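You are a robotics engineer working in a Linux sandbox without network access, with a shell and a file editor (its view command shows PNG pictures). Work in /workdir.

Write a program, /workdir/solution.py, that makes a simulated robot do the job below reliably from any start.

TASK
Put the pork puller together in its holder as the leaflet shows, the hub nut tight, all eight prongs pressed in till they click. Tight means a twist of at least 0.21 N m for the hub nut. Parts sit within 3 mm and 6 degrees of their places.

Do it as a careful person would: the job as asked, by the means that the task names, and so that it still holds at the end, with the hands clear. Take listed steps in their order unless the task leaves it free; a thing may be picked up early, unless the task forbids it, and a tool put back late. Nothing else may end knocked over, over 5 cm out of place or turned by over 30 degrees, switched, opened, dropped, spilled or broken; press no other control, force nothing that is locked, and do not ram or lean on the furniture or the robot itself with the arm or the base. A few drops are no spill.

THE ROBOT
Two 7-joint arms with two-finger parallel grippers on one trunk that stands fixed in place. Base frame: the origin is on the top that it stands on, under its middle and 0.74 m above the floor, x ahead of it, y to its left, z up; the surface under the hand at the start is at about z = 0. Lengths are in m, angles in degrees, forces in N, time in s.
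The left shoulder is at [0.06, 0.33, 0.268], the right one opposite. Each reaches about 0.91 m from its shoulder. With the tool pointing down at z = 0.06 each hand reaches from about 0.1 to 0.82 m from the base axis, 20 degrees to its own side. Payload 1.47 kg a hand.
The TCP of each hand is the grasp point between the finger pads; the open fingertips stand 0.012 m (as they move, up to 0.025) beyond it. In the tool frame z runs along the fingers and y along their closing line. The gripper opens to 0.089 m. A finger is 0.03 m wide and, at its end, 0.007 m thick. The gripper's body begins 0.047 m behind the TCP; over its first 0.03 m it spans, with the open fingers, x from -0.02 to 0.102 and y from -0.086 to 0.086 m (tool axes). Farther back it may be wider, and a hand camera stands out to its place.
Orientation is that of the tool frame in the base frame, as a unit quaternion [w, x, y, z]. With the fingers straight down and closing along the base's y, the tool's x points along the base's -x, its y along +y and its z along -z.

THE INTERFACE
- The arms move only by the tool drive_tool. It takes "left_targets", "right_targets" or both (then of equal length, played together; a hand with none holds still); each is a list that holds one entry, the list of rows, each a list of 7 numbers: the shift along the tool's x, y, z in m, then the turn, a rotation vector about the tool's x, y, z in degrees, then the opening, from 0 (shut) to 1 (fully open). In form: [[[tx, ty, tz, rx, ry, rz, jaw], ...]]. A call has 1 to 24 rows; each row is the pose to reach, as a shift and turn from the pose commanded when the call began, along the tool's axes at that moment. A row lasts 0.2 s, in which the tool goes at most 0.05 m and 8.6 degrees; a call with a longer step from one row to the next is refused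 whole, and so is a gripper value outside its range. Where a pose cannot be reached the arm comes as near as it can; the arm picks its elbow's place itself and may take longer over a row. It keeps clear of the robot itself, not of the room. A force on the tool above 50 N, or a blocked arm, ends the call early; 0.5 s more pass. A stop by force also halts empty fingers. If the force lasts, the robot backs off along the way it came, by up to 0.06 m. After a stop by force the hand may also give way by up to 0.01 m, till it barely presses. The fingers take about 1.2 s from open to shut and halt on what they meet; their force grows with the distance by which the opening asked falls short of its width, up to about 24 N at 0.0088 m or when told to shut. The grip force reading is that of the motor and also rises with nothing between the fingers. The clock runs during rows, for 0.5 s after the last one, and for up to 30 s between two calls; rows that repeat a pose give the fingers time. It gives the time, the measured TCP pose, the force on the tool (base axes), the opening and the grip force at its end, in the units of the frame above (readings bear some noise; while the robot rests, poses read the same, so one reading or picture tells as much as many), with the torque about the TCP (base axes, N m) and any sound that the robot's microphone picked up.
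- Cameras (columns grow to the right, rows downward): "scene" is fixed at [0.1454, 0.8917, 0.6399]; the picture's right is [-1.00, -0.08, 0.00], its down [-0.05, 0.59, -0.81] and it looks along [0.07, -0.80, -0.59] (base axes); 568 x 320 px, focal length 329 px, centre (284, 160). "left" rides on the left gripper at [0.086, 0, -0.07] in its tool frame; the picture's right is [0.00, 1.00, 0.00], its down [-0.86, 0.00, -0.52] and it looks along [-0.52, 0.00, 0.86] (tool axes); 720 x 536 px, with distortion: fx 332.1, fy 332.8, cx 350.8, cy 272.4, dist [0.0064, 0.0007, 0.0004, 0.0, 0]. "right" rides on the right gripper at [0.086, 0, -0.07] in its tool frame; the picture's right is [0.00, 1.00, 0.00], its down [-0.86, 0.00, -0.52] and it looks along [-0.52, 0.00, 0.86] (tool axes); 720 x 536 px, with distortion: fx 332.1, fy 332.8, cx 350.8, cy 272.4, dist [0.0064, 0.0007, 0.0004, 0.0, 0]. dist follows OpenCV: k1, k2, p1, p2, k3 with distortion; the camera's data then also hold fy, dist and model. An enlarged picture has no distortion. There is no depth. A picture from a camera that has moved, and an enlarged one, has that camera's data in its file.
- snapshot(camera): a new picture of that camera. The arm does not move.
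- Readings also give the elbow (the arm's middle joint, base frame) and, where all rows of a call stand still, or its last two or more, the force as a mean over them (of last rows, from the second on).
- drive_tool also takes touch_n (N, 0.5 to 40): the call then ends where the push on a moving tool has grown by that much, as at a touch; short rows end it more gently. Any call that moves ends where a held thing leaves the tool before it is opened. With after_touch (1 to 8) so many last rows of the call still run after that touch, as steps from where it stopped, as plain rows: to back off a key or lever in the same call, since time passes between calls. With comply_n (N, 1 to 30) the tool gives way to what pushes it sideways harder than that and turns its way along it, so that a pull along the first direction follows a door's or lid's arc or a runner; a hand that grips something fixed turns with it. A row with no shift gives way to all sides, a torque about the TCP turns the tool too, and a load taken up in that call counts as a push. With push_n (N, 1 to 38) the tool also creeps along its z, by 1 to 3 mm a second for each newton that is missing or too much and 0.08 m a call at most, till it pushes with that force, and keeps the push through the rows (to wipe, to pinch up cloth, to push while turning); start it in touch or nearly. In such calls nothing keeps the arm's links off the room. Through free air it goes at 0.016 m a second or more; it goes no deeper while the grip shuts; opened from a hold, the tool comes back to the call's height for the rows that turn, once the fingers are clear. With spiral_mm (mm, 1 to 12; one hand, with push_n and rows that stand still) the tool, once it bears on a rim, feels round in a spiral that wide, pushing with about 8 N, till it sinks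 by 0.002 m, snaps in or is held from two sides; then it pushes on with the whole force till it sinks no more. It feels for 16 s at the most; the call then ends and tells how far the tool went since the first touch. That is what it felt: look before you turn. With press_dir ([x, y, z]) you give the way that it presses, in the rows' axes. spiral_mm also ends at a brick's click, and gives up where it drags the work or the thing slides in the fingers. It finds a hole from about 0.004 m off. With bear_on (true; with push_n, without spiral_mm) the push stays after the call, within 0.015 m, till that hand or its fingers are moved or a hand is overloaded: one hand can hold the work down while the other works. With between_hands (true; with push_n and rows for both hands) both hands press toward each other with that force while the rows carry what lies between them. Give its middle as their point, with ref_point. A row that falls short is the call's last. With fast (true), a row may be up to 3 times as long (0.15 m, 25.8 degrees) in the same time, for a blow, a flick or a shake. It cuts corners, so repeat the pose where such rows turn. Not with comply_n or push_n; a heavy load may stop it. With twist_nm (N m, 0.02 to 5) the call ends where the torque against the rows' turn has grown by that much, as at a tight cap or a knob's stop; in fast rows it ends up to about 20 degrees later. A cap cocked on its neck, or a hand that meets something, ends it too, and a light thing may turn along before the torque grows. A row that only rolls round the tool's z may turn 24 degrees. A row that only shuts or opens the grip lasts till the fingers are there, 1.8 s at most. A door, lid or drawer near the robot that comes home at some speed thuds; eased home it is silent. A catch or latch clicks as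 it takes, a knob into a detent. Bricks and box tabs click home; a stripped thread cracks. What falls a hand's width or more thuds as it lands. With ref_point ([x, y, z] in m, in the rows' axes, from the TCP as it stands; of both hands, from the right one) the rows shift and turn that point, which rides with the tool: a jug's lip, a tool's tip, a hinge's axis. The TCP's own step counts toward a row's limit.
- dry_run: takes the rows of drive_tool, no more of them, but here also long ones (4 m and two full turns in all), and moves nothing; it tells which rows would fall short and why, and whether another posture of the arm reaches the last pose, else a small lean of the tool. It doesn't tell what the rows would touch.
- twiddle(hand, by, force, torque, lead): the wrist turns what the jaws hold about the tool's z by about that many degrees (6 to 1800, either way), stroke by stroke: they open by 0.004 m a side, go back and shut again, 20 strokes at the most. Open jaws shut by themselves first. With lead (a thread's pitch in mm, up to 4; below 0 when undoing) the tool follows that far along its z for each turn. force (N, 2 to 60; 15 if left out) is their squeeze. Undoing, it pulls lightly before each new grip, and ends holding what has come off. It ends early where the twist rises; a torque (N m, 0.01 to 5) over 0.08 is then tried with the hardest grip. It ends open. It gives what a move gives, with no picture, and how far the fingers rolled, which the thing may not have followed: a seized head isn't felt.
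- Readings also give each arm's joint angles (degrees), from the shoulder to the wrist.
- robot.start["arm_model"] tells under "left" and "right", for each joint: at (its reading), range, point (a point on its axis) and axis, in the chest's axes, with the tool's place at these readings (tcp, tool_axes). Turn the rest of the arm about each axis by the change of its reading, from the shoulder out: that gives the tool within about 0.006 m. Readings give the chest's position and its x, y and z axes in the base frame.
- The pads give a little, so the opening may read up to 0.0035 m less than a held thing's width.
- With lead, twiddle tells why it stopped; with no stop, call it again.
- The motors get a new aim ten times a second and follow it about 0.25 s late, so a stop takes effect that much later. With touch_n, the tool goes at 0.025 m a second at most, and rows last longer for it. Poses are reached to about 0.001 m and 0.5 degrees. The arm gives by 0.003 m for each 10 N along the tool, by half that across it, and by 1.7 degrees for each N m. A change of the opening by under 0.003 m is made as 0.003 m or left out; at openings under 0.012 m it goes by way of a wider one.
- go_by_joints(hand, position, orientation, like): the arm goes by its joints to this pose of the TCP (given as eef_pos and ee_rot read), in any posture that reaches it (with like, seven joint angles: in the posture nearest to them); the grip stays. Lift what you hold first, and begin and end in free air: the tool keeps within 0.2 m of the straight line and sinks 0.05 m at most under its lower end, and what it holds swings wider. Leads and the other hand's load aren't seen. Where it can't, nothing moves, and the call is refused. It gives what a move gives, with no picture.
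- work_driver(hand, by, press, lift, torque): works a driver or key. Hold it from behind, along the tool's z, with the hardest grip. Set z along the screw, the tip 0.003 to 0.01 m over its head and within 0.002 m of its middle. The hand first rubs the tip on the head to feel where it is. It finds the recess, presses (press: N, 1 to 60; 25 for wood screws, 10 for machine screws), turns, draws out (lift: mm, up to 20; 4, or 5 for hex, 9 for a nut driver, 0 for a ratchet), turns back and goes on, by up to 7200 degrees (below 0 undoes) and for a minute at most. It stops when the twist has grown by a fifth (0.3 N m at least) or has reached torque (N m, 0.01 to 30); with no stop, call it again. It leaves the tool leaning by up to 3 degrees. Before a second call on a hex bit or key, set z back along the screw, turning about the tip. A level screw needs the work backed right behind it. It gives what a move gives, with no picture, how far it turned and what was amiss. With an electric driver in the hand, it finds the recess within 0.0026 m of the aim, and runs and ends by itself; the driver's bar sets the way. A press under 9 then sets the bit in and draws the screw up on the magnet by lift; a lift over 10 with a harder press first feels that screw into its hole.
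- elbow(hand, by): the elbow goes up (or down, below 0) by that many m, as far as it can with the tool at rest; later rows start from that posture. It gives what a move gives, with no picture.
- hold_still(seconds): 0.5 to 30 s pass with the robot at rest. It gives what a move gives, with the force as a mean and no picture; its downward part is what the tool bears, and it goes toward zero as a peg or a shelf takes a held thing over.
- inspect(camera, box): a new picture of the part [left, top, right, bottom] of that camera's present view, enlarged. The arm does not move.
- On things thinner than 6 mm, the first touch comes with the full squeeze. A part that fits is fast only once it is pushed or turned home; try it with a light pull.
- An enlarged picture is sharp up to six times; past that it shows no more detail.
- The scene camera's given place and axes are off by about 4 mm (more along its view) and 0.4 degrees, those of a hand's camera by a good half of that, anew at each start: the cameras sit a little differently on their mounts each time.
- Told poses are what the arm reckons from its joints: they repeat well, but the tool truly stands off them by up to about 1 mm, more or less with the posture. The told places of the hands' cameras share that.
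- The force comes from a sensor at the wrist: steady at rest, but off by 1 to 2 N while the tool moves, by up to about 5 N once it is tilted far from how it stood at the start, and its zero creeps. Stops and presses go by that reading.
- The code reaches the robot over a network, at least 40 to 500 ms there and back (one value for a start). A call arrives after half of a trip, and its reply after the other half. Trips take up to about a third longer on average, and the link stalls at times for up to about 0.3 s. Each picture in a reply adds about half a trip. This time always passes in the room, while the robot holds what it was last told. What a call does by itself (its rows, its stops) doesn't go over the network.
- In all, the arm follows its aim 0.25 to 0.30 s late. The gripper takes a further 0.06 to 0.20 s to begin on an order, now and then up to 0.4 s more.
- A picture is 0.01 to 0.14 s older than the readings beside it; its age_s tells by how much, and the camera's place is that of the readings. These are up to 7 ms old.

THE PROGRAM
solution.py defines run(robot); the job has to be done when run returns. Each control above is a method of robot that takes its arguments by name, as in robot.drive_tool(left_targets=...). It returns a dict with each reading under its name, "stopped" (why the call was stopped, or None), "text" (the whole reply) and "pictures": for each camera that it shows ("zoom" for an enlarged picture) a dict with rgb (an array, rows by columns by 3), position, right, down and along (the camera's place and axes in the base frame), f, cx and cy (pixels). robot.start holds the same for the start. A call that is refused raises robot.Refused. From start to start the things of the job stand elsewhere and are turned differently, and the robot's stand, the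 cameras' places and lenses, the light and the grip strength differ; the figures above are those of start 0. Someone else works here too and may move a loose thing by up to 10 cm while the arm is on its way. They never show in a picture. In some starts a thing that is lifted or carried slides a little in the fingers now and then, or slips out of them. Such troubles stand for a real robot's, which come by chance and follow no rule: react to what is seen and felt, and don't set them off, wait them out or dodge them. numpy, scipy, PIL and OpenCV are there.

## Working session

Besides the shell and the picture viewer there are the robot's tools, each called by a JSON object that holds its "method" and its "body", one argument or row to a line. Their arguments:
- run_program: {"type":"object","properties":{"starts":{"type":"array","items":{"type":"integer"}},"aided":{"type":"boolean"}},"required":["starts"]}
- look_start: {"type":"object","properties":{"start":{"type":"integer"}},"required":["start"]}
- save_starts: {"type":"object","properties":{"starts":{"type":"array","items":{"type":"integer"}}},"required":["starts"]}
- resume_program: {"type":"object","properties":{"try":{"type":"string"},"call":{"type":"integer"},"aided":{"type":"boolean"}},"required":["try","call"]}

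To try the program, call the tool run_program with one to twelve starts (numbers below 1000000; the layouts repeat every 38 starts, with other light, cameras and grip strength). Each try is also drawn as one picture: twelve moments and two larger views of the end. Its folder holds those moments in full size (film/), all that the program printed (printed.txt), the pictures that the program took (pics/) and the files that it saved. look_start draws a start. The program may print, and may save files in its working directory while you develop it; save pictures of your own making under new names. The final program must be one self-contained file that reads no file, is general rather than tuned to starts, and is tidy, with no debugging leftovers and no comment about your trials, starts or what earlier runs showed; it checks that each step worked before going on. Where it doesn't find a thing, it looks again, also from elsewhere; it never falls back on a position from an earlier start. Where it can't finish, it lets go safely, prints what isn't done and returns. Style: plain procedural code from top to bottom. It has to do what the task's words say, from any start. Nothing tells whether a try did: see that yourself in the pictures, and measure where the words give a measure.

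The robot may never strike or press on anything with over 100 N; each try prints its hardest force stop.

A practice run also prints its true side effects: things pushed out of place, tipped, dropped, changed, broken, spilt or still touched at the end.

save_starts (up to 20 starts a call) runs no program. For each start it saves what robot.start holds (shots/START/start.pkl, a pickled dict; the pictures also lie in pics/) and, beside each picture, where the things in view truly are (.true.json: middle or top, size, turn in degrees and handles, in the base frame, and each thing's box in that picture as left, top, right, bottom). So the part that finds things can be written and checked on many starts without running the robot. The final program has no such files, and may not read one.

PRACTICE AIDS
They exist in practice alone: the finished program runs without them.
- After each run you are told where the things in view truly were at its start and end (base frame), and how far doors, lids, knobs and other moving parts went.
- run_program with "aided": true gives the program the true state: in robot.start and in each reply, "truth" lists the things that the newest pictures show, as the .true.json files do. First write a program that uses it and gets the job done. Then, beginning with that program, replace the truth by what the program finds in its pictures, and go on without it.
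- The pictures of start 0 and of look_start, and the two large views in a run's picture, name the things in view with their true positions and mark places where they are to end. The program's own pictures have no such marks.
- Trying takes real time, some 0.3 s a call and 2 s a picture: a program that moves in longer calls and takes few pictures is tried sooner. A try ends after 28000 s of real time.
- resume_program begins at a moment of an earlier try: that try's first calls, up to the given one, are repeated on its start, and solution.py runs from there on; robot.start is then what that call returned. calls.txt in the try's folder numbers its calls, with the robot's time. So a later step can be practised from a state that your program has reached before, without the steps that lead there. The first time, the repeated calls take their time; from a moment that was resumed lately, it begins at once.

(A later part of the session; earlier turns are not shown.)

```bash
cd /workdir; cat src/d_find.py
```

```text
# ---------------------------------------------------------------- finding things by colour

def colour_masks(view):
    """Masks of the table's green, the parts' colours, and of all that the fingers leave in sight."""
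    logs = np.log(cv2.GaussianBlur(view.rgb.astype(np.float32), (0, 0), 1.0) + 4)
    red, blue = logs[..., 0] - logs[..., 1], logs[..., 2] - logs[..., 1]
    seen = np.ones(red.shape, np.uint8)
    seen[-20:] = 0
    for shape, pose in view.screens:
        for solid in shape:
            corners = np.stack(np.meshgrid(*zip(solid['low'], solid['high'])), -1).reshape(-1, 3)
            cv2.fillConvexPoly(seen, cv2.convexHull(project(view, to_base(pose, corners)).astype(np.int32)), 0)
    greenish = (red + blue < -0.2) & (red < 0.03) & (blue > -0.55)
    table = (np.median(red[greenish]), np.median(blue[greenish])) if greenish.mean() > 0.05 else (-0.15, -0.23)
    red, blue = red - table[0], blue - table[1]
    masks = {'seen': cv2.erode(seen, np.ones((11, 11))) > 0,
             'green': (red + blue < 0.2) & (abs(red - blue) < 0.2),
             'red': (red > 0.4) & (blue > -0.1),
             'yellow': (red > 0.18) & (blue < -0.28)}
    masks['grey'] = ~(masks['green'] | masks['red'] | masks['yellow'])
    return {colour: (mask & masks['seen']).astype(np.float32) for colour, mask in masks.items()}


CELL = 4 * MM
MAP = np.stack(np.meshgrid(np.arange(-0.2, 0.85, CELL), np.arange(-1, 1, CELL), [8 * MM], indexing='ij'), -1)[:, :, 0]


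def table_map(views, height=0.0):
    """The views' colour masks laid on the table; green seen from anywhere beats what hides it from elsewhere."""
    layers = dict.fromkeys(views[0].masks, 0)
    for view in views:
        pixels = project(view, MAP + UP * height)
        for colour, mask in view.masks.items():
            layers[colour] = np.maximum(layers[colour], sample(mask, pixels) * in_picture(view, pixels))
    return {colour: layer if colour in ('green', 'seen') else layer * (1 - layers['green'])
            for colour, layer in layers.items()}


def footprint_guesses(layers, colour, reach_of, yaws):
    """The best few places and yaws for a patch of a colour with green around it.

    reach_of(x, y) tells how many mm a point of the thing's frame lies outside the patch (nan: no matter).
    """
    ticks = np.arange(-62, 63) * CELL
    offsets = np.stack(np.meshgrid(ticks, ticks, [0], indexing='ij'), -1)[:, :, 0]
    best, best_yaw = np.full(MAP.shape[:2], -1.0), np.zeros(MAP.shape[:2])
    for yaw in yaws:
        local = offsets @ turn(UP * yaw) / MM
        reach = reach_of(local[..., 0], local[..., 1])
        patch, rim = (reach < -2) & (reach > -40), (reach > 4) & (reach < 24)
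        score = (cv2.filter2D(layers[colour] - layers['green'], -1, patch / patch.sum())
                 + cv2.filter2D(layers['green'] - layers[colour], -1, rim / rim.sum()))
        best_yaw[score > best] = yaw
        best = np.maximum(best, score)
    for base in BASES.values():
        best[length(MAP - base) < 0.09] = -1
    guesses = []
    least = max(0.6, 0.75 * best.max())
    while len(guesses) < 3 and best.max() > least:
        cell = np.unravel_index(best.argmax(), best.shape)
        guesses.append((*MAP[cell][:2], best_yaw[cell]))
        best[length(MAP - MAP[cell]) < 0.06] = -1
    return guesses


def on_plane(view, pixel, height):
    way = view.pose[1] @ np.r_[(pixel - view.centre) / view.focal, 1]
    return view.pose[0] + way * (height - view.pose[0][2]) / min(way[2], -0.05)


def yellow_spots(view, height):
    """The middles of small yellow patches with table around them."""
    count, labels, _, middles = cv2.connectedComponentsWithStats(view.masks['yellow'].astype(np.uint8))
    spots = []
    for label in range(1, count):
        patch, spot = (labels == label).astype(np.uint8), on_plane(view, middles[label], height)
        area = patch.sum() * (length(spot - view.pose[0]) / view.focal[0] / MM) ** 2
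        rim = cv2.dilate(patch, np.ones((15, 15))) > cv2.dilate(patch, np.ones((7, 7)))
        if 200 < area < 3500 and view.masks['green'][rim].mean() > 0.3:
            spots.append(spot)
    return spots


def rough_poses(name, views):
    """Poses that the colours suggest for a thing, each with the range (mm, degrees) to search around it."""
    if name in ('sleeve', 'nut'):
        height = SHAPES[name][0]['outer'][-1, 1] * 0.6
        return [(standing(*spot[:2]), 8, 0) for view in views for spot in yellow_spots(view, height)]
    layers = table_map(views)
    if name in ('guard', 'disc'):
        colour, radius, yaws = ('red', 78, [0]) if name == 'guard' else ('grey', 68, [0, 30, 60])
        guesses = footprint_guesses(layers, colour, lambda x, y: np.hypot(x, y) - radius, [0])
        return [(standing(x, y, 0, yaw), 12, 15 * (name == 'disc')) for x, y, _ in guesses for yaw in yaws]
    if name == 'leaflet':
        guesses = footprint_guesses(layers, 'grey', lambda x, y: np.where(y < 40, np.maximum(abs(x) - 210, -y), np.nan),
                                    range(-135, -44, 3))
        return [(chain(standing(x, y, 0, yaw), (0 * UP, LEAFLET_LEAN)), 30, 4) for x, y, yaw in guesses]
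    half = SHAPES[name][0]['high'] / MM
    guesses = footprint_guesses(layers, 'grey', lambda x, y: np.maximum(abs(x) - half[0], abs(y) - half[1]),
                                range(0, 180, 5))
    return [(standing(x, y, 0, yaw + flip), 12, 6) for x, y, yaw in guesses for flip in (0, 180)]


def candidates(name, shape, views, others=()):
    """Poses of a thing that fit the views, with their merit, the best first."""
    found = []
    for pose, shift, spin in rough_poses(name, views):
        ranges = [shift, shift, 0, 0, 0, spin]
        counts = np.array([len(visible_edges(view, shape, pose, others)[0]) for view in views])
        fits = [fit([views[k]], shape, pose, ranges, ranges, others=others) for k in np.argsort(-counts)[:2]]
        weights = np.sort(counts)[::-1][:2] + 1
        merits = np.array([merit for _, merit in fits])
        found.append((fits[np.argmax(merits * weights)][0], merits @ weights / weights.sum()))
    return sorted(found, key=merit_of, reverse=True)


# ---------------------------------------------------------------- finding a part that may lie any way

COLOURS = {'guard': 'red', 'disc': 'grey', 'sleeve': 'yellow', 'nut': 'yellow'}
KEYED = ('shaft', 'disc')


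def ground_heights(others):
    """How high the uppermost thing reaches over each cell of the map."""
    heights, levels = np.zeros(MAP.shape[:2]), np.arange(0.5, 220, 1.5) * MM
    for shape, pose in others:
        near = length((MAP - pose[0])[..., :2]) < 0.15
        columns = (MAP[near] * [1, 1, 0])[:, None] + levels[:, None] * UP
        heights[near] = np.maximum(heights[near], (inside(shape, to_local(pose, columns), 0) * levels).max(1))
    return heights


def open_cells(place, radius, leaflet):
    """The cells around the place, but for those under the leaflet and the robot."""
    beside = to_local(standing(*leaflet[0], yaw_of(leaflet)), MAP)
    free = (length((MAP - place)[..., :2]) < radius) & (MAP[..., 0] > -0.05) & (MAP[..., 0] < 0.7)
    free &= (beside[..., 1] < 0) | (abs(beside[..., 0]) > 0.22)
    for base in (*BASES.values(), 0):
        free &= length(MAP - base) > 0.07
    return np.argwhere(free)


def tilt_step(name):
    """The step between tilts that moves the part's ends by about two cells."""
    return 90 / np.ceil(max(height_of(name) / 2, radius_of(name)) * np.pi / 4 / CELL)


def attitudes(name):
    step, steepest = tilt_step(name), 45 if name in ('guard', 'disc') else 91 if name in COLOURS else 130
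    return [turn(UP * azimuth) @ turn([0, -tilt, 0]) for tilt in np.arange(0, steepest, step)
            for azimuth in np.linspace(0, 360, int(360 * np.sin(np.radians(tilt)) / step) + 1, endpoint=False)]


def resting_places(points, cells, ground):
    """Lets a part, given by points about its middle, down on each of the cells; returns its middles."""
    points, strides = points[np.argsort(points[:, 2])], [ground.shape[1], 1]
    underside = points[np.unique(np.round(points[:, :2] / (2 * CELL)), axis=0, return_index=True)[1]]
    steps = np.round(underside[:, :2] / CELL).astype(int) @ strides
    heights = (ground.ravel()[(cells @ strides)[:, None] + steps] - underside[:, 2]).max(1)
    return np.c_[MAP[tuple(cells.T)][:, :2], heights]


def strange_edges(view, known):
    """For eight directions, how clear an edge passes near each pixel, but for the edges of known things."""
    free = view.masks['seen'].copy()
    for name, pose in known.items():
        points, normals = visible_edges(view, SHAPES[name], pose)
        pixels, along = project(view, points), normals[:, ::-1] * [7, -7]
        cv2.polylines(free, np.int32(np.stack([pixels - along, pixels + along], 1)), False, 0, 7)
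        if len(points) and name in ('leaflet', 'shaft', *PRONGS):
            cv2.fillConvexPoly(free, cv2.convexHull(np.int32(project(view, to_base(pose, skin(SHAPES[name], 0.02))))), 0)
    angles, near = np.arange(8) * np.pi / 4, cv2.getStructuringElement(cv2.MORPH_ELLIPSE, (9, 9))
    return np.array([cv2.dilate(np.float32(free * (view.field @ [-np.cos(a), -np.sin(a)])), near) for a in angles])


def half_outline(name):
    """Edge points of the part's round body, about its middle, on one side of it."""
    body = [solid for solid in SHAPES[name][:2] if 'outer' in solid and not solid['at'].any()]
    if name == 'shaft':
        body.append(turned([(7, 1.5), (7, 44.5)]))
    edges = shape_edges(body, np.array([9.0, 0, 0]), 3 * MM) - np.r_[0, 0, height_of(name) / 2, 0, 0, 0]
    edges = edges[(edges[:, 1] > 0) & ((abs(edges[:, 5]) > 0.5) | (edges[:, 0] > 3.5 * MM) | (name in COLOURS))]
    return edges[np.linspace(0, len(edges) - 1, 30).astype(int)]


def outline_support(view, strange, colour, edges, middles, axis):
    """How well the view bears out both sides of a round part about each of the middles."""
    across, met = unit(np.cross(axis, view.pose[0] - middles)), []
    for side in (-1, 1):
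        frames = np.stack([np.cross(across, axis), side * across, axis + 0 * across], 1)
        points = middles[:, None] + edges[:, :3] @ frames
        pixels = project(view, points)
        ways = project(view, points + edges[:, 3:] * MM @ frames) - pixels
        x, y = np.moveaxis(np.clip(pixels + 0.5, 0, np.array(view.rgb.shape[1::-1]) - 1).astype(int), -1, 0)
        bins = np.round(np.arctan2(ways[..., 1], ways[..., 0]) * 8 / np.pi).astype(int) % 8
        met.append(strange[bins, y, x] * in_picture(view, pixels))
        if colour:
            met[-1] += 0.4 * sample(view.masks[colour], project(view, middles[:, None] + 0.7 * edges[:, :3] @ frames))
    return (np.min(met, axis=0) + np.mean(met, axis=0)).mean(1) / 2


def likely_poses(name, views, known, cells):
    """The few poses over the cells, standing, lying or leaning, in which the part best explains the views."""
    ground = ground_heights([(SHAPES[other], pose) for other, pose in known.items()])
    half, edges = UP * height_of(name) / 2, half_outline(name)
    points, stranges = skin(SHAPES[name], 6 * MM) - half, [strange_edges(view, known) for view in views]
    found, poses = [], []
    for axes in attitudes(name):
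        middles = resting_places(points @ axes.T, cells, ground)
        for stride, count in ((7, 150), (1, 10)):
            scores = sum(outline_support(view, strange, COLOURS.get(name), edges[stride // 2::stride], middles, axes[:, 2])
                         for view, strange in zip(views, stranges))
            best = np.argsort(-scores)[:count]
            middles, scores = middles[best], scores[best]
        found += [(score, (middle - axes @ half, axes)) for score, middle in zip(scores, middles)]
    for score, pose in sorted(found, key=lambda entry: -entry[0]):
        if len(poses) < 8 and all(length(ends_of(name, pose) - ends_of(name, other)).max() > 0.015 for other in poses):
            poses.append(pose)
            log(f'   lead {score / len(views):.2f} {show(pose)} axis {pose[1][:, 2]}')  #D
    return poses


def fit_roll(views, name, pose, others):
    """Finds how the shaft or the disc is turned about its own axis."""
    rolled = [chain(pose, standing(0, 0, 0, roll)) for roll in range(-45, 45, 10)]
    return max((fit(views, SHAPES[name], start, [0.5, 0.5, 0, 0, 0, 5], [0, 0, 0, 0, 0, 5], start, others)
                for start in rolled), key=merit_of)


def flat_on_table(name, pose, others):
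    """The pose standing or lying on the bare table that is close to the given one, or None if there is none."""
    tilt = 0 if tilt_of(pose) < 45 else 94.2 if name == 'shaft' else 90
    axes = turn(unit(np.cross(UP, pose[1][:, 2])) * (tilt - tilt_of(pose))) @ pose[1]
    points = skin(SHAPES[name], 4 * MM) @ axes.T
    position = np.r_[(ends_of(name, pose).mean(0) - axes[:, 2] * height_of(name) / 2)[:2], -points[:, 2].min() * (tilt > 0)]
    if length(ends_of(name, (position, axes)) - ends_of(name, pose)).max() > 8 * MM or abs(tilt - tilt_of(pose)) > 12:
        return None
    if any(inside(shape, to_local(place, points + position), -2 * MM).any() for shape, place in others):
        return None
    return position, axes


def fit_stray(name, guess, views, others):
    """Fits a part that may lie any way. Its merit is that in the two views that show it best."""
    shape, ranges = SHAPES[name], [5, 5, 8, 0.7 * tilt_step(name), 0.7 * tilt_step(name), 0]
    pose, merit = fit(views, shape, guess, ranges, ranges, (ends_of(name, guess).mean(0), guess[1]), others)
    flat = flat_on_table(name, pose, others)
    if flat:
        ranges = [6, 6, 0, 0, 0, 4 * (tilt_of(flat) > 45)]
        flat, flat_merit = fit(views, shape, flat, ranges, ranges, (ends_of(name, flat).mean(0), np.eye(3)), others)
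        pose = flat if flat_merit > 0.75 * merit else pose
    if name in KEYED:
        pose, _ = fit_roll(views, name, pose, others)
    merits = [fit([view], shape, pose, [1, 1, 1, 0.5, 0.5, 0], others=others)[1] for view in views]
    log(f'   stray {show(pose)} mid {ends_of(name, pose).mean(0) / MM} axis {pose[1][:, 2]} q {np.array(merits)} {"flat" if flat else ""}')  #D
    return pose, np.mean(sorted(merits)[-2:])
```

```bash
cd /workdir; cat src/e_move.py
```

```text
# ---------------------------------------------------------------- the robot

job = SimpleNamespace()
FULL_OPENING = 0.0888
SHOULDER = 0.268
PACE = 0.04
OUTWARD = {'left': 1, 'right': -1}
RESTING_JOINTS = [-45, -11, 0, 105, 0, 85, 0]


class Setback(Exception):
    """A step went wrong in a way that a fresh attempt may mend."""


def measured(hand):
    w, x, y, z = job.reading[hand + '_ee_rot']
    return job.reading[hand + '_eef_pos'] + job.offset[hand], Rotation.from_quat([x, y, z, w]).as_matrix()


def opening_of(hand):
    return job.reading[hand + '_opening']


def raised(pose, height):
    return pose[0] + UP * height, pose[1]


def backed(tool, way):
    """The tool moved up by so much within the plane between its fingers."""
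    across = tool[1][:, 1]
    return tool[0] + way * unit(UP - across * across[2]), tool[1]


def note_reply(reply):
    job.reading = reply
    job.heard += [line for line in reply['text'].split('\n') if line.startswith('heard')]
    log_reply(reply)  #D


def note_loss(name, pose, place):
    """Notes where a lost part last stood, and where to look for it: round the place first, then all over."""
    table = [np.array([x, y, 0]) for x in (0.14, 0.36, 0.58) for y in np.arange(-0.55, 0.56, 0.22)]
    job.lost[name] = pose, sorted([place * [1, 1, 0], *table], key=lambda spot: length(spot - place))


def check_hold(hand):
    name = job.held
    if name and hand == job.hand and opening_of(hand) < job.width - 8 * MM:
        job.held, place = None, chain(measured(hand), job.grip)[0]
        back = (job.origin[0] - place) * [1, 1, 0]
        note_loss(name, job.origin, place + unit(back) * min(length(back), 0.04))
        raise Setback(f'the {name} slipped out of the fingers')


def mishap(trouble):
    """A setback that counts against the way in which the part was being taken."""
    job.mishaps.append(job.way)
    return Setback(trouble)


def rows_for(hand, poses):
    steps = [chain(inverse(job.aim[hand]), pose) for pose in poses]
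    return {hand + '_targets': [[[*np.round([*shift, *turn_of(axes)], 6).tolist(), job.jaw[hand]] for shift, axes in steps]]}


def in_rows(last, path):
    """The path with poses put in, so that no step is longer than a row may be."""
    stops = []
    for pose in path:
        shift, spin = pose[0] - last[0], turn_of(pose[1] @ last[1].T)
        count = int(max(length(shift) / PACE, length(spin) / 8)) + 1
        stops += [(last[0] + shift * k / count, turn(spin * k / count) @ last[1]) for k in range(1, count + 1)]
        last = pose
    return stops


def drive(hand, path, **options):
    """Moves the tool along straight lines through the poses. Tells whether it came to the end."""
    while path:
        path = in_rows(job.aim[hand], path)
        stops, path = path[:24], path[24:]
        note_reply(job.robot.drive_tool(**rows_for(hand, stops), **options))
        aim, real = stops[-1], measured(hand)
        error, twist = real[0] - aim[0], turn_of(real[1] @ aim[1].T)
        arrived = not job.reading['stopped'] and length(error) < 6 * MM and length(twist) < 3
        log_drive(hand, aim, error, twist, len(stops), options)  #D
        share = 0.5 if arrived else 1
        job.aim[hand] = aim[0] + share * error, turn(share * twist) @ aim[1]
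        check_hold(hand)
        if not arrived:
            return False
    return True


def trim(hand, pose, point):
    """Drives to the pose, and again till the tool's point that matters is well in place."""
    for _ in range(4):
        drive(hand, [pose])
        if length((to_base(measured(hand), to_local(pose, point)) - point)[:2]) < 0.45 * MM:
            break


def set_fingers(hand, opening):
    job.jaw[hand] = min(opening / FULL_OPENING, 1)
    if abs(opening_of(hand) - opening) > 2 * MM:
        note_reply(job.robot.drive_tool(**rows_for(hand, [job.aim[hand]])))


def told_camera(picture):
    left, _, right = np.linalg.svd(np.array([picture['right'], picture['down'], picture['along']]).T)
    return np.array(picture['position']), left @ right


def make_view(hand, picture):
    position, axes = told_camera(picture)
    return prepare(SimpleNamespace(
        rgb=picture['rgb'], pose=chain((position + job.offset[hand], axes), job.mount_error[hand]),
        focal=np.array([picture['f'], picture.get('fy', picture['f'])]), bulge=picture.get('dist', [0])[0],
        centre=np.array([picture['cx'], picture['cy']]) - 0.5,
        screens=[(finger_shape(opening_of(hand)), measured(hand))]))


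def wide_view(hand):
    return make_view(hand, job.robot.snapshot(camera=hand)['pictures'][hand])


def with_colours(view):
    view.masks = colour_masks(view)
    return view


def close_view(hand, points, margin):
    """An enlarged picture of the points with a margin (m) around them."""
    mount, focal, centre, size = job.camera[hand]
    local = to_local(chain(measured(hand), mount), np.reshape(points, (-1, 3)))
    pixels, reach = local[:, :2] / local[:, 2:] * focal + centre, margin / local[:, 2:] * focal
    low, high = np.clip((pixels - reach).min(0), 0, size), np.clip((pixels + reach).max(0), 0, size)
    finest = max(1 / 6, 0.2 * MM * focal / local[:, 2].min())
    half = size / 2 * min(max(*((high - low) / size), finest), 0.95)
    middle = np.clip((low + high) / 2, half, size - half)
    box = [int(value) for value in (*(middle - half), *(middle + half))]
    return make_view(hand, job.robot.inspect(camera=hand, box=box)['pictures']['zoom'])


# ---------------------------------------------------------------- keeping clear

ARM_BASE = [turned([(64, 0), (64, 12), (50, 12), (50, 170), (65, 170), (65, 340)])]
IDLE_ARM = [turned([(135, 120), (135, 650)])]
MAST = [turned([(62, 0), (62, 150)]), block((-250, 10), (-45, 45), (0, 700))]
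HAND_BODY = [block((-20, 20), (-30, 30), (-77, -47)), block((-40, 40), (-58, 58), (-150, -77)),
             block((20, 104), (-26, 26), (-120, -47))]


def hand_skin(opening):
    return np.vstack([skin(finger_shape(opening), 9 * MM), skin(HAND_BODY, 14 * MM)])


def lowest_finger(pose, opening):
    return to_base(pose, skin(finger_shape(opening), 0.05))[:, 2].min()


def obstacles(hand, without=()):
    """All that the hand has to keep off: shape, pose, a radius that holds it, and the least gap to leave."""
    other = 'left' if hand == 'right' else 'right'
    origin = standing(0, 0)
    found = [(ARM_BASE, standing(*BASES[hand]), 0.36, 6 * MM), (MAST, origin, 0.8, 6 * MM),
             (ARM_BASE + IDLE_ARM, standing(*BASES[other]), 0.7, 6 * MM),
             ([block((-2000, 2000), (-2000, 2000), (-100, 0))], origin, 3, 2 * MM),
             ([block((720, 2000), (-2000, 2000), (0, 2000))], origin, 3, 10 * MM)]
    for name, pose in job.poses.items():
        if name == 'leaflet':
            found.append(([block((-210, 210), (0, 120), (0, 322))], pose, 0.42, 12 * MM))
        elif name not in without:
            found.append((SHAPES[name], pose, 0.17, 2 * MM))
    return found


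def wrist_of(hand, pose):
    """The middle of the wrist, from the shoulder, and the arm's balls (middle and radius) next to the hand."""
    shoulder, along = BASES[hand] + UP * SHOULDER, pose[1][:, 2]
    inward = shoulder - pose[0] - along * ((shoulder - pose[0]) @ along)
    wrist = pose[0] - 0.247 * along + 0.076 * inward / max(length(inward), 1e-6)
    span = length(wrist - shoulder)
    back = (shoulder - wrist) / span
    level = np.cross(back, UP)
    slope = np.degrees(np.arccos(np.clip((span ** 2 + 0.351 ** 2 - 0.298 ** 2) / (2 * span * 0.351), -1, 1)))
    forearm = turn(slope * level / max(length(level), 1e-6)) @ back
    balls = [pose[0] - along * k for k in (0.17, 0.21, 0.25)] + [wrist + forearm * k for k in (0, 0.06, 0.12, 0.18)]
    return span, np.array(balls)


def spare_room(hand, pose, points, things):
    """For each obstacle, the gap that is left beyond its least gap; last, the same for the arm's reach."""
    span, balls = wrist_of(hand, pose)
    cloud = np.vstack([to_base(pose, points), balls])
    radii = np.r_[np.zeros(len(points)), np.full(len(balls), 0.055)]
    room = np.full(len(things) + 1, 0.05)
    for k, (shape, place, size, least) in enumerate(things):
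        near = length(cloud - place[0]) < size + radii + 0.03
        near[len(points):] &= shape is not ARM_BASE
        if near.any():
            room[k] = min((distance(shape, to_local(place, cloud[near])) - radii[near]).min() - least, 0.05)
    room[-1] = min(span - 0.15, 0.635 - span, (160 - abs(arm_terms(hand, pose)[5])) * MM, 0.05)
    return room


def arm_terms(hand, pose):
    """The pose as bearing and radius about the arm's base, height, the tool's swing (two values) and its roll."""
    away = pose[0] - BASES[hand]
    axes = turn(-UP * heading(away)) @ pose[1] * [1, -1, -1]
    pivot = np.cross(UP, axes[:, 2])
    swing = pivot / max(length(pivot), 1e-9) * tilt_of((None, axes))
    return np.array([heading(away), length(away[:2]), away[2], *swing[:2], heading((turn(-swing) @ axes)[:, 0])])


def arm_pose(hand, terms):
    bearing, radius, height, swing_x, swing_y, roll = terms
    axes = turn(UP * bearing) @ turn([swing_x, swing_y, 0]) @ turn(UP * roll) * [1, -1, -1]
    return BASES[hand] + (*around(radius, bearing), height), axes


def route(hand, goal, height):
    """Poses that rise to the height, swing round the arm's base and come down to the goal."""
    ends = [arm_terms(hand, job.aim[hand]), arm_terms(hand, goal)]
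    wound = job.reading[hand + '_joint angles'][6] * OUTWARD[hand]
    ends[0][5] = wound + wrap(ends[0][5] - wound)
    tops = [np.array([bearing, max(radius, min(0.1 + 0.7 * height, 0.22)) if height > z else radius, max(height, z), *rest])
            for bearing, radius, z, *rest in ends]
    corners, poses = [ends[0], *tops, ends[1]], []
    for first, second in zip(corners, corners[1:]):
        change = abs(second - first)
        way = length([np.radians(change[0]) * max(first[1], second[1]), *change[1:3]])
        count = int(np.ceil(max(way / PACE, (change[0] + length(change[3:])) / 8) * 1.05))
        poses += [arm_pose(hand, first + (second - first) * k / count) for k in range(1, count + 1)]
    return poses or [goal]


def clear_route(hand, goal):
    """The lowest route on which the hand and what it holds pass all that is in the way."""
    things, points = obstacles(hand), hand_skin(opening_of(hand))
    if job.held:
        points = np.vstack([points, to_base(job.grip, skin(SHAPES[job.held], 9 * MM))])
    ends = [(pose[0], spare_room(hand, pose, points, things)) for pose in (job.aim[hand], goal)]
    best, best_slack = None, -np.inf
    for height in np.arange(min(job.aim[hand][0][2], goal[0][2], 0.4), 0.45, 0.02):
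        path, slack = route(hand, goal, height), np.inf
        for pose in path:
            need = np.min([np.minimum(room - 2 * MM + 0.1 * length(pose[0] - at), 0.02) for at, room in ends], axis=0)
            need[-1] = min(need[-1], 0)
            slack = min(slack, (spare_room(hand, pose, points, things) - need).min())
            if slack < best_slack:
                break
        if slack > best_slack:
            best, best_slack = path, slack
        if slack >= 0:
            break
    log(f'travel {hand} to {goal[0].round(3)} top {max(p[0][2] for p in best):.3f} slack {best_slack / MM:.1f}')  #D
    return best


def in_reach(hand, goal):
    """Asks the robot whether the hand can come down to the goal, and a little beyond."""
    path = route(hand, raised(goal, 0.05), max(goal[0][2] + 0.06, 0.25))
    path = path[::-(len(path) // 23 + 1)][::-1] + [raised(goal, -3 * MM)]
    return 'fall short' not in job.robot.dry_run(**rows_for(hand, path))['text']


def travel(hand, goal):
    """Takes the hand to the goal, and sets the elbow upright where it has sagged on the way."""
    for _ in range(2):
        arrived = drive(hand, clear_route(hand, goal))
        if not arrived and job.reading['stopped']:
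            break
        if not arrived or abs(job.reading[hand + '_joint angles'][2]) > 30:
            note_reply(job.robot.elbow(hand=hand, by=0.2))
        if arrived:
            return
    raise mishap(f'the {hand} hand did not get where it was sent')


def lookout(hand, bearing):
    """A high pose with the camera looking straight down."""
    return arm_pose(hand, [bearing * OUTWARD[hand], 0.29, 0.37, 0, -31, 0])


def resting(hand, bearing=45):
    """A high, upright pose with the elbow above the shoulder."""
    return arm_pose(hand, [bearing * OUTWARD[hand], 0.42, 0.37, 0, 0, 0])


def reset_arm(hand):
    """From high up, brings the arm to its resting pose in its plain posture."""
    position, axes = resting(hand)
    x, y, z, w = Rotation.from_matrix(axes).as_quat()
    note_reply(job.robot.go_by_joints(hand=hand, position=position.tolist(), orientation=[w, x, y, z], like=RESTING_JOINTS))
    job.aim[hand] = measured(hand)


def park(hand):
    if length(job.aim[hand][0] - resting(hand)[0]) > 0.02:
        travel(hand, resting(hand))
        if np.abs(np.subtract(job.reading[hand + '_joint angles'], RESTING_JOINTS)).max() > 15:
            reset_arm(hand)


def use(hand):
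    """Parks the other arm, so that this one has the table to itself."""
    park('left' if hand == 'right' else 'right')
    job.hand = hand
```

```bash
cd /workdir; sed -n 1,380p src/f_task.py
```

```text
# ---------------------------------------------------------------- looking around

THINGS = ['leaflet', 'holder', 'rack', 'guard', 'disc', 'sleeve', 'nut']
FAR_MERIT = 0.28
NEAR_MERIT = 0.36
TRACE = 0.16


def bodies(without=()):
    return [(SHAPES[name], pose) for name, pose in job.poses.items() if name not in without]


def loaded_rack():
    return SHAPES['rack'] + [solid for name in job.racked for solid in set_at(SHAPES[name], RACK_PLACES[name])]


def set_rack(pose):
    job.poses['rack'] = pose
    job.poses.update({name: chain(pose, standing(*np.array(RACK_PLACES[name]) * MM)) for name in job.racked})


def survey(bearings):
    views = []
    for hand in BASES:
        use(hand)
        set_fingers(hand, FULL_OPENING)
        for bearing in bearings:
            travel(hand, lookout(hand, bearing))
            views.append(with_colours(wide_view(hand)))
    return views


def find_things(needed):
    """Looks the table over, again from other places if need be, and notes where the loose things are."""
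    views = []
    for bearings in ((50, 8, -35), (70, 30, -14, -60)):
        views += survey(bearings)
        for name in [name for name in THINGS if name not in job.poses]:
            found = candidates(name, loaded_rack() if name == 'rack' else SHAPES[name], views, bodies())
            log(f'find {name} ' + ' '.join(f'{show(p)} q{q:.2f}' for p, q in found[:2]))  #D
            if found and found[0][1] > FAR_MERIT:
                job.poses[name] = found[0][0]
                if name == 'rack':
                    set_rack(found[0][0])
        if all(name in job.poses for name in THINGS + needed):
            break
    missing = [name for name in needed if name not in job.poses]
    if missing:
        raise Setback('not found: ' + ', '.join(missing))


def look_round(place):
    """Enlarged views of the place from three sides."""
    hand = min(BASES, key=lambda hand: length(place - BASES[hand]) - 0.1 * (hand == job.hand))
    use(hand)
    set_fingers(hand, FULL_OPENING)
    bearing, views = np.clip(heading(place - BASES[hand]) * OUTWARD[hand], -58, 60), []
    for pose in (resting(hand, bearing), lookout(hand, bearing - 20), lookout(hand, bearing + 20)):
        travel(hand, pose)
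        views.append(with_colours(close_view(hand, place + 0.04 * UP, 0.17)))
    return views


def find_stray(name):
    """Searches for a part that has fallen or been moved. It may also be where it last stood, or in its seat."""
    if name not in job.lost:
        note_loss(name, seat_of(name), job.poses['holder'][0])
    last, places = job.lost[name]
    while places:
        views = look_round(places[0])
        log_search(name, views, places[0])  #D
        cells = open_cells(places.pop(0), 0.16, job.poses['leaflet'])
        guesses = [last, seat_of(name), raised(seat_of(name), 0.016), *likely_poses(name, views, job.poses, cells)]
        pose, merit = max((fit_stray(name, guess, views, bodies()) for guess in guesses), key=merit_of)
        if merit > NEAR_MERIT:
            job.poses[name] = pose
            log_truth('found', job.hand, name)  #D
            return
    raise Setback(f'the {name} is nowhere to be seen')


def calibrate(hand):
    """Finds how the camera truly sits on the hand, from views of the holder with the wrist turned."""
    use(hand)
    holder, things, points = job.poses['holder'], obstacles(hand), hand_skin(FULL_OPENING)
    bearing, radius = arm_terms(hand, holder)[:2]
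    views, marks, pixels = [], [], []
    for share, height in ((0, 0.22), (0.1, 0.11), (0.5, 0.11), (0.9, 0.11), (1, 0.22)):
        poses = [arm_pose(hand, [bearing, min(radius, 0.57), z, 0, 0, roll])
                 for z in (height, height + 0.05) for roll in range(-120, 121, 10)]
        poses = [pose for pose in poses if spare_room(hand, pose, points, things).min() > 0.008]
        poses = [pose for pose in poses if pose[0][2] == poses[0][0][2]]
        poses = [poses[k] for k in np.argsort(abs(np.linspace(0, 1, len(poses)) - share))]
        pose = next((pose for pose in poses if in_reach(hand, pose)), None)
        if pose is None:
            continue
        travel(hand, pose)
        view = close_view(hand, holder[0], 0.085)
        seen, merit = fit([view], SHAPES['holder'], holder, [10, 10, 4, 0.5, 0.5, 3], [12, 12, 0, 0, 0, 2],
                          others=bodies(['holder']))
        if merit > 0.4:
            views.append(view)
            marks.append(to_local(seen, visible_edges(view, SHAPES['holder'], seen)[0]))
            pixels.append(project(view, to_base(seen, marks[-1])))
    if len(views) < 3:
        raise Setback(f'the {hand} camera did not get a good look at the holder')

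    def solved(values):
        return (values[:3], turn(values[3:6])), shifted(holder, [*values[6:8], 0, 0, 0, values[8]], (holder[0], np.eye(3)))

    def misfit(values):
        error, place = solved(values * spread)
        moved = [SimpleNamespace(**{**vars(view), 'pose': chain(view.pose, error)}) for view in views]
        misses = [project(view, to_base(place, mark)) - seen for view, mark, seen in zip(moved, marks, pixels)]
        return np.r_[np.vstack(misses).ravel() * 0.1, values]

    spread = np.array([2.5 * MM] * 3 + [0.3] * 3 + [10 * MM, 10 * MM, 3])
    result = least_squares(misfit, np.zeros(9))
    job.mount_error[hand], place = solved(result.x * spread)
    log(f'calibrate {hand} {(result.x * spread)[:3] / MM} {(result.x * spread)[3:6]} {show(place)} rms {10 * np.std(result.fun[:-9]):.2f}')  #D
    if job.calibrated:
        job.offset[hand] = holder[0] - place[0]
        job.aim[hand] = job.aim[hand][0] + job.offset[hand], job.aim[hand][1]
    else:
        job.poses['holder'] = place
    job.calibrated.append(hand)


# ---------------------------------------------------------------- choosing a grip

def grip_rule(low, lying, width, approach, release, entry, spins=range(0, 360, 15)):
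    """In mm: the fingers' lowest corner over the foot of the standing and of the lying part, its width, the
    openings to come and to let go with, and how deep it goes in; then the sides from which it may be gripped."""
    return SimpleNamespace(low=low * MM, lying=lying * MM, width=width * MM, approach=approach * MM,
                           release=release * MM, entry=entry * MM, spins=spins)


GRIPS = {'shaft': grip_rule(96, 64, 12, 36, 36, 35.5), 'guard': grip_rule(10, 10, 32, 56, 52, 98),
         'sleeve': grip_rule(14, 4, 24, 44, 42, 76), 'disc': grip_rule(11, 11, 28, 37, 37, 40, range(45, 360, 90)),
         'nut': grip_rule(4, -2, 28, 48, 42, 9.5),
         **{name: grip_rule(*((20, 13) if 'short' in name else (30, 24)), 12, 32, 22, 10) for name in PRONGS}}
SEATS = {'shaft': 16 * MM, 'guard': 74 * MM, 'sleeve': 96 * MM, 'disc': 132 * MM, 'nut': 162.5 * MM}
STEPS = [*SEATS, *PRONGS]
NUT_DOWN = 156 * MM


def seat_of(name):
    """The pose that the part takes when it is put in its place."""
    if name in PRONGS:
        kind, _, number = name.split()
        return chain(job.poses['disc'], standing(*np.array([*SOCKETS[kind][int(number) - 1], 6]) * MM))
    base = job.poses['holder'][0] if name == 'shaft' else to_base(job.poses['shaft'], UP * height_of('shaft'))
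    return standing(*base[:2], SEATS[name], yaw_of(job.poses['holder']))


def set_disc(pose):
    job.poses['disc'] = pose
    job.poses.update({name: seat_of(name) for name in PRONGS if name in job.placed})


def spun(pose, spin):
    return chain(pose, standing(0, 0, 0, spin))


def tool_on(name, lean, depth=None):
    """The tool's pose in the part's frame. With a depth, the fingers reach only so far past a lying part's axis."""
    rule, axes = GRIPS[name], turn([0, lean, 0]) * [1, -1, -1]
    cos, sin = np.cos(np.radians(lean)), abs(np.sin(np.radians(lean)))
    low, past = (rule.low, 10 * MM * sin) if depth is None else (rule.lying, depth - 16 * MM * cos)
    return np.array([-np.sign(lean) * past, 0, low + 16 * MM * sin]) - axes[:, 2] * fingertip(rule.width), axes


def grip_styles(name):
    """Ways to hold the part as it now rests, each with a cost."""
    tilt, styles = tilt_of(job.poses[name]), []
    if tilt < 70:
        styles += [(max(lean / 3, -lean / 2), tool_on(name, lean)) for lean in (0, 10, 20, 30, 40, -12, -24, -35, -45, -58)]
    if tilt > 30:
        styles += [(3 * (11 - depth) + 4 * (lean > 0), tool_on(name, lean, depth * MM))
                   for lean in (-84, -72, 45, 60) for depth in (11, 8.5, 6, 3.5)]
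    return styles


def awkwardness(hand, pose, lifts, points, things, leeway=0):
    """How tight things are for the tool at the pose and above it; endless where it doesn't fit."""
    room = np.inf
    for lift in lifts:
        room = np.minimum(room, spare_room(hand, backed(pose, lift), points, things))
        if room.min() < -leeway:
            return np.inf
    return 10 * (np.maximum(1 - room / 0.025, 0) ** 2).sum() + (arm_terms(hand, pose)[5] / 90) ** 2


def seat_costs(name, hand, seat, style, spins, leeway=0):
    """How awkward it is to hold the part at the seat, for each spin about its axis."""
    points, things = hand_skin(GRIPS[name].release), obstacles(hand, [name] + ([] if name in PRONGS else list(SEATS)))
    return {spin: awkwardness(hand, chain(spun(seat, spin), style), (0, GRIPS[name].entry + 0.03), points, things, leeway)
            for spin in spins}


def grip_plans(name, seat):
    """Yields plans, those with most room first: cost, hand, style's number, and spins at the part and at the seat."""
    rule, here, styles = GRIPS[name], job.poses[name], grip_styles(name)
    upper_side = round(heading(here[1][2])) if tilt_of(here) > 30 else 0
    spins, points, ways, plans = [spin + upper_side for spin in rule.spins], hand_skin(rule.approach), [], []
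    for hand in BASES:
        reach = length(here[0] - BASES[hand]) ** 2 + length(seat[0] - BASES[hand]) ** 2
        failed = [way[2] for way in job.mishaps if way[:2] == (name, hand)]
        ways += [(cost + 5 * reach + 3 * len(failed) + 8 * failed.count(k), hand, k) for k, (cost, _) in enumerate(styles)]
    for cost, hand, k in sorted(ways):
        while plans and plans[0][0] < cost:
            yield plans.pop(0)
        things = obstacles(hand, [name])
        picks = {spin: awkwardness(hand, chain(spun(here, spin), styles[k][1]), (0, 0.03, 0.07), points, things)
                 for spin in spins}
        pairs = [(a, b) for a in spins for b in spins if picks[a] < np.inf and (name not in KEYED or (a - b) % 90 == 0)]
        puts = seat_costs(name, hand, seat, styles[k][1], {b for _, b in pairs})
        plans = sorted(plans + [(cost + picks[a] + puts[b], hand, k, a, b) for a, b in pairs if puts[b] < np.inf])
    yield from plans


def choose_grip(name, seat):
    """The best plan in which the robot itself finds both ends in reach: its cost, hand and grip on the part."""
    styles, answers = grip_styles(name), {}
    for cost, hand, k, pick_spin, put_spin in grip_plans(name, seat):
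        job.way = name, hand, k
        use(hand)
        for end, spin, pose in (('pick', pick_spin, job.poses[name]), ('put', put_spin, seat)):
            if (hand, k, end, spin) not in answers:
                answers[hand, k, end, spin] = in_reach(hand, chain(spun(pose, spin), styles[k][1]))
            if not answers[hand, k, end, spin]:
                break
        else:
            log(f'plan {name} cost {cost:.1f} {hand} style {k} {pick_spin} {put_spin} after {len(answers)}')  #D
            return cost, hand, chain(standing(0, 0, 0, pick_spin), styles[k][1])
    if name in ('sleeve', 'nut') and tilt_of(job.poses[name]) > 70:
        job.poses[name] = chain(job.poses[name], (UP * height_of(name), turn([180, 0, 0])))
    log(f'no plan after {len(answers)}')  #D
    raise Setback(f'no way to reach the {name}')


def choose_spin(hand, seat):
    """How to turn the held part at the seat, so that the hand has most room there; None if it has none."""
    name, style = job.held, inverse(job.grip)
    costs = seat_costs(name, hand, seat, style, range(0, 360, 90 if name in KEYED else 15), 2 * MM)
    return next((spin for spin in sorted(costs, key=costs.get)
                 if costs[spin] < np.inf and in_reach(hand, chain(spun(seat, spin), style))), None)


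# ---------------------------------------------------------------- taking a part

def lose(name):
    """Forgets where a thing was, and gives up the attempt."""
    pose = job.poses.pop(name)
    for carried in job.racked if name == 'rack' else ():
        del job.poses[carried]
    job.racked = [other for other in job.racked if other != name]
    job.placed = [other for other in job.placed if other != name]
    note_loss(name, pose, pose[0])
    raise mishap(f'the {name} is not where it was')


def spot_part(hand, name, search):
    """Measures the part where it is thought to rest, with the rack if it stands in that."""
    pose = job.poses[name]
    ends = ends_of(name, pose)
    if name in job.racked:
        view = close_view(hand, ends, 0.03 + search * MM)
        ranges = [search, search, 0, 0, 0, search / 4]
        rack, merit = fit([view], loaded_rack(), job.poses['rack'], ranges, ranges, (pose[0], np.eye(3)),
                          bodies(['rack', *job.racked]))
        if merit < FAR_MERIT:
            lose('rack')
        set_rack(rack)
        if fit([view], SHAPES[name], job.poses[name], [0.3, 0.3, 0.3, 0.3, 0.3, 0], others=bodies([name]))[1] < TRACE:
            lose(name)
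        return
    view = close_view(hand, ends, radius_of(name) + (search + 4) * MM)
    askew = tilt_of(pose) > 0.1
    spin = search / 2 * (name == 'disc' or tilt_of(pose) > 30)
    seen, merit = fit([view], SHAPES[name], pose, [search, search, 0.5, askew, askew, spin],
                      [search, search, 0, 0, 0, spin], (ends.mean(0), np.eye(3)), bodies([name]))
    if merit < (NEAR_MERIT if name in COLOURS else FAR_MERIT):
        lose(name)
    job.poses[name] = seen


def take(name, hand, on_part):
    """Grips the part and lifts it clear of where it rested."""
    def tool_at(height):
        return backed(chain(job.poses[name], on_part), height)

    rule = GRIPS[name]
    top = max(ends_of(other, job.poses[other])[:, 2].max() for other in (job.racked if name in job.racked else [name]))
    above = max(top + 0.012 - lowest_finger(tool_at(0), rule.approach), 0.04)
    set_fingers(hand, rule.approach)
    travel(hand, tool_at(above))
    spot_part(hand, name, 12)
    trim(hand, tool_at(above), to_base(tool_at(above), 0.02 * UP))
    if not drive(hand, [tool_at(0)], touch_n=4):
        raise mishap(f'the fingers did not get down to the {name}')
    spot_part(hand, name, 3)
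    if length(tool_at(0)[0] - measured(hand)[0]) > 0.8 * MM:
        trim(hand, tool_at(0), to_base(tool_at(0), 0.02 * UP))
    set_fingers(hand, 0)
    job.width = opening_of(hand)
    if abs(job.width - rule.width) > 3.5 * MM:
        raise mishap(f'the fingers did not close on the {name}')
    job.held, job.origin = name, job.poses.pop(name)
    job.grip = chain(inverse(measured(hand)), job.origin)
    job.grip[0][1] = 0
    job.racked = [other for other in job.racked if other != name]
    log_truth('gripped', hand, name)  #D
    drive(hand, [raised(job.aim[hand], 0.045 if name == 'shaft' else 0.03)])
    if opening_of(hand) < job.width - 1.5 * MM:
        set_back(hand)
        note_loss(name, job.poses.pop(name), job.origin[0])
        raise Setback(f'the {name} slid through the fingers')


def set_back(hand):
    """Lowers the held part, which is over the place that it came from, till it rests, and lets go."""
    name = job.held
    drive(hand, [chain(job.origin, inverse(job.grip))], touch_n=3)
    job.held, job.poses[name] = None, job.origin
    set_fingers(hand, GRIPS[name].release)


def put_back(hand):
    travel(hand, raised(chain(job.origin, inverse(job.grip)), 0.05))
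    set_back(hand)
    drive(hand, [raised(job.aim[hand], 0.05)])


def hemmed_in(name):
    """Tells whether it would be hard to get at the part once those before it are on the holder."""
    real = dict(job.poses)
    try:
        for earlier in STEPS[:STEPS.index(name)]:
            job.poses[earlier] = seat_of(earlier)
        return choose_grip(name, seat_of(name))[0] > 17
    except Setback:
        return True
    finally:
        job.poses = real


def free_spot(name):
    """A place on the table near the part, with room all round."""
    spots = np.array([(x, y, 0.02) for x in np.arange(0.18, 0.46, 0.02) for y in np.arange(-0.6, 0.61, 0.02)])
    gaps = [distance(shape, to_local(pose, spots)) for shape, pose in bodies([name])]
    gaps += [length(spots - place) - 0.12 for place in (*BASES.values(), job.poses['holder'][0])]
    merit = np.minimum(np.min(gaps, axis=0) - radius_of(name), 0.1) - 0.1 * length(spots - job.poses[name][0])
    return standing(*spots[merit.argmax()][:2], 0, yaw_of(job.poses[name]))


def make_room(name):
    """Moves the part aside if the growing stack would hem it in."""
    if not job.held:
        if name not in job.poses:
            find_stray(name)
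        if not hemmed_in(name):
            return
        spot = free_spot(name)
        take(name, *choose_grip(name, spot)[1:])
        spin = choose_spin(job.hand, spot)
        if spin is not None:
            job.origin = spun(spot, spin)
    put_back(job.hand)


# ---------------------------------------------------------------- putting a part in

def pad_frame(tool, part):
    """A frame in the middle of where the pads bear on the part, with z along the part and y across the fingers."""
    axis = to_local(tool, np.linspace(*ends_of(job.held, part), 80))
    outside = distance([block((-16, 16), (-9, 9), (-5, 25))], axis)
    across, along = tool[1][:, 1], part[1][:, 2]
    return to_base(tool, axis[outside <= outside.min()].mean(0)), np.c_[np.cross(across, along), across, along]
```

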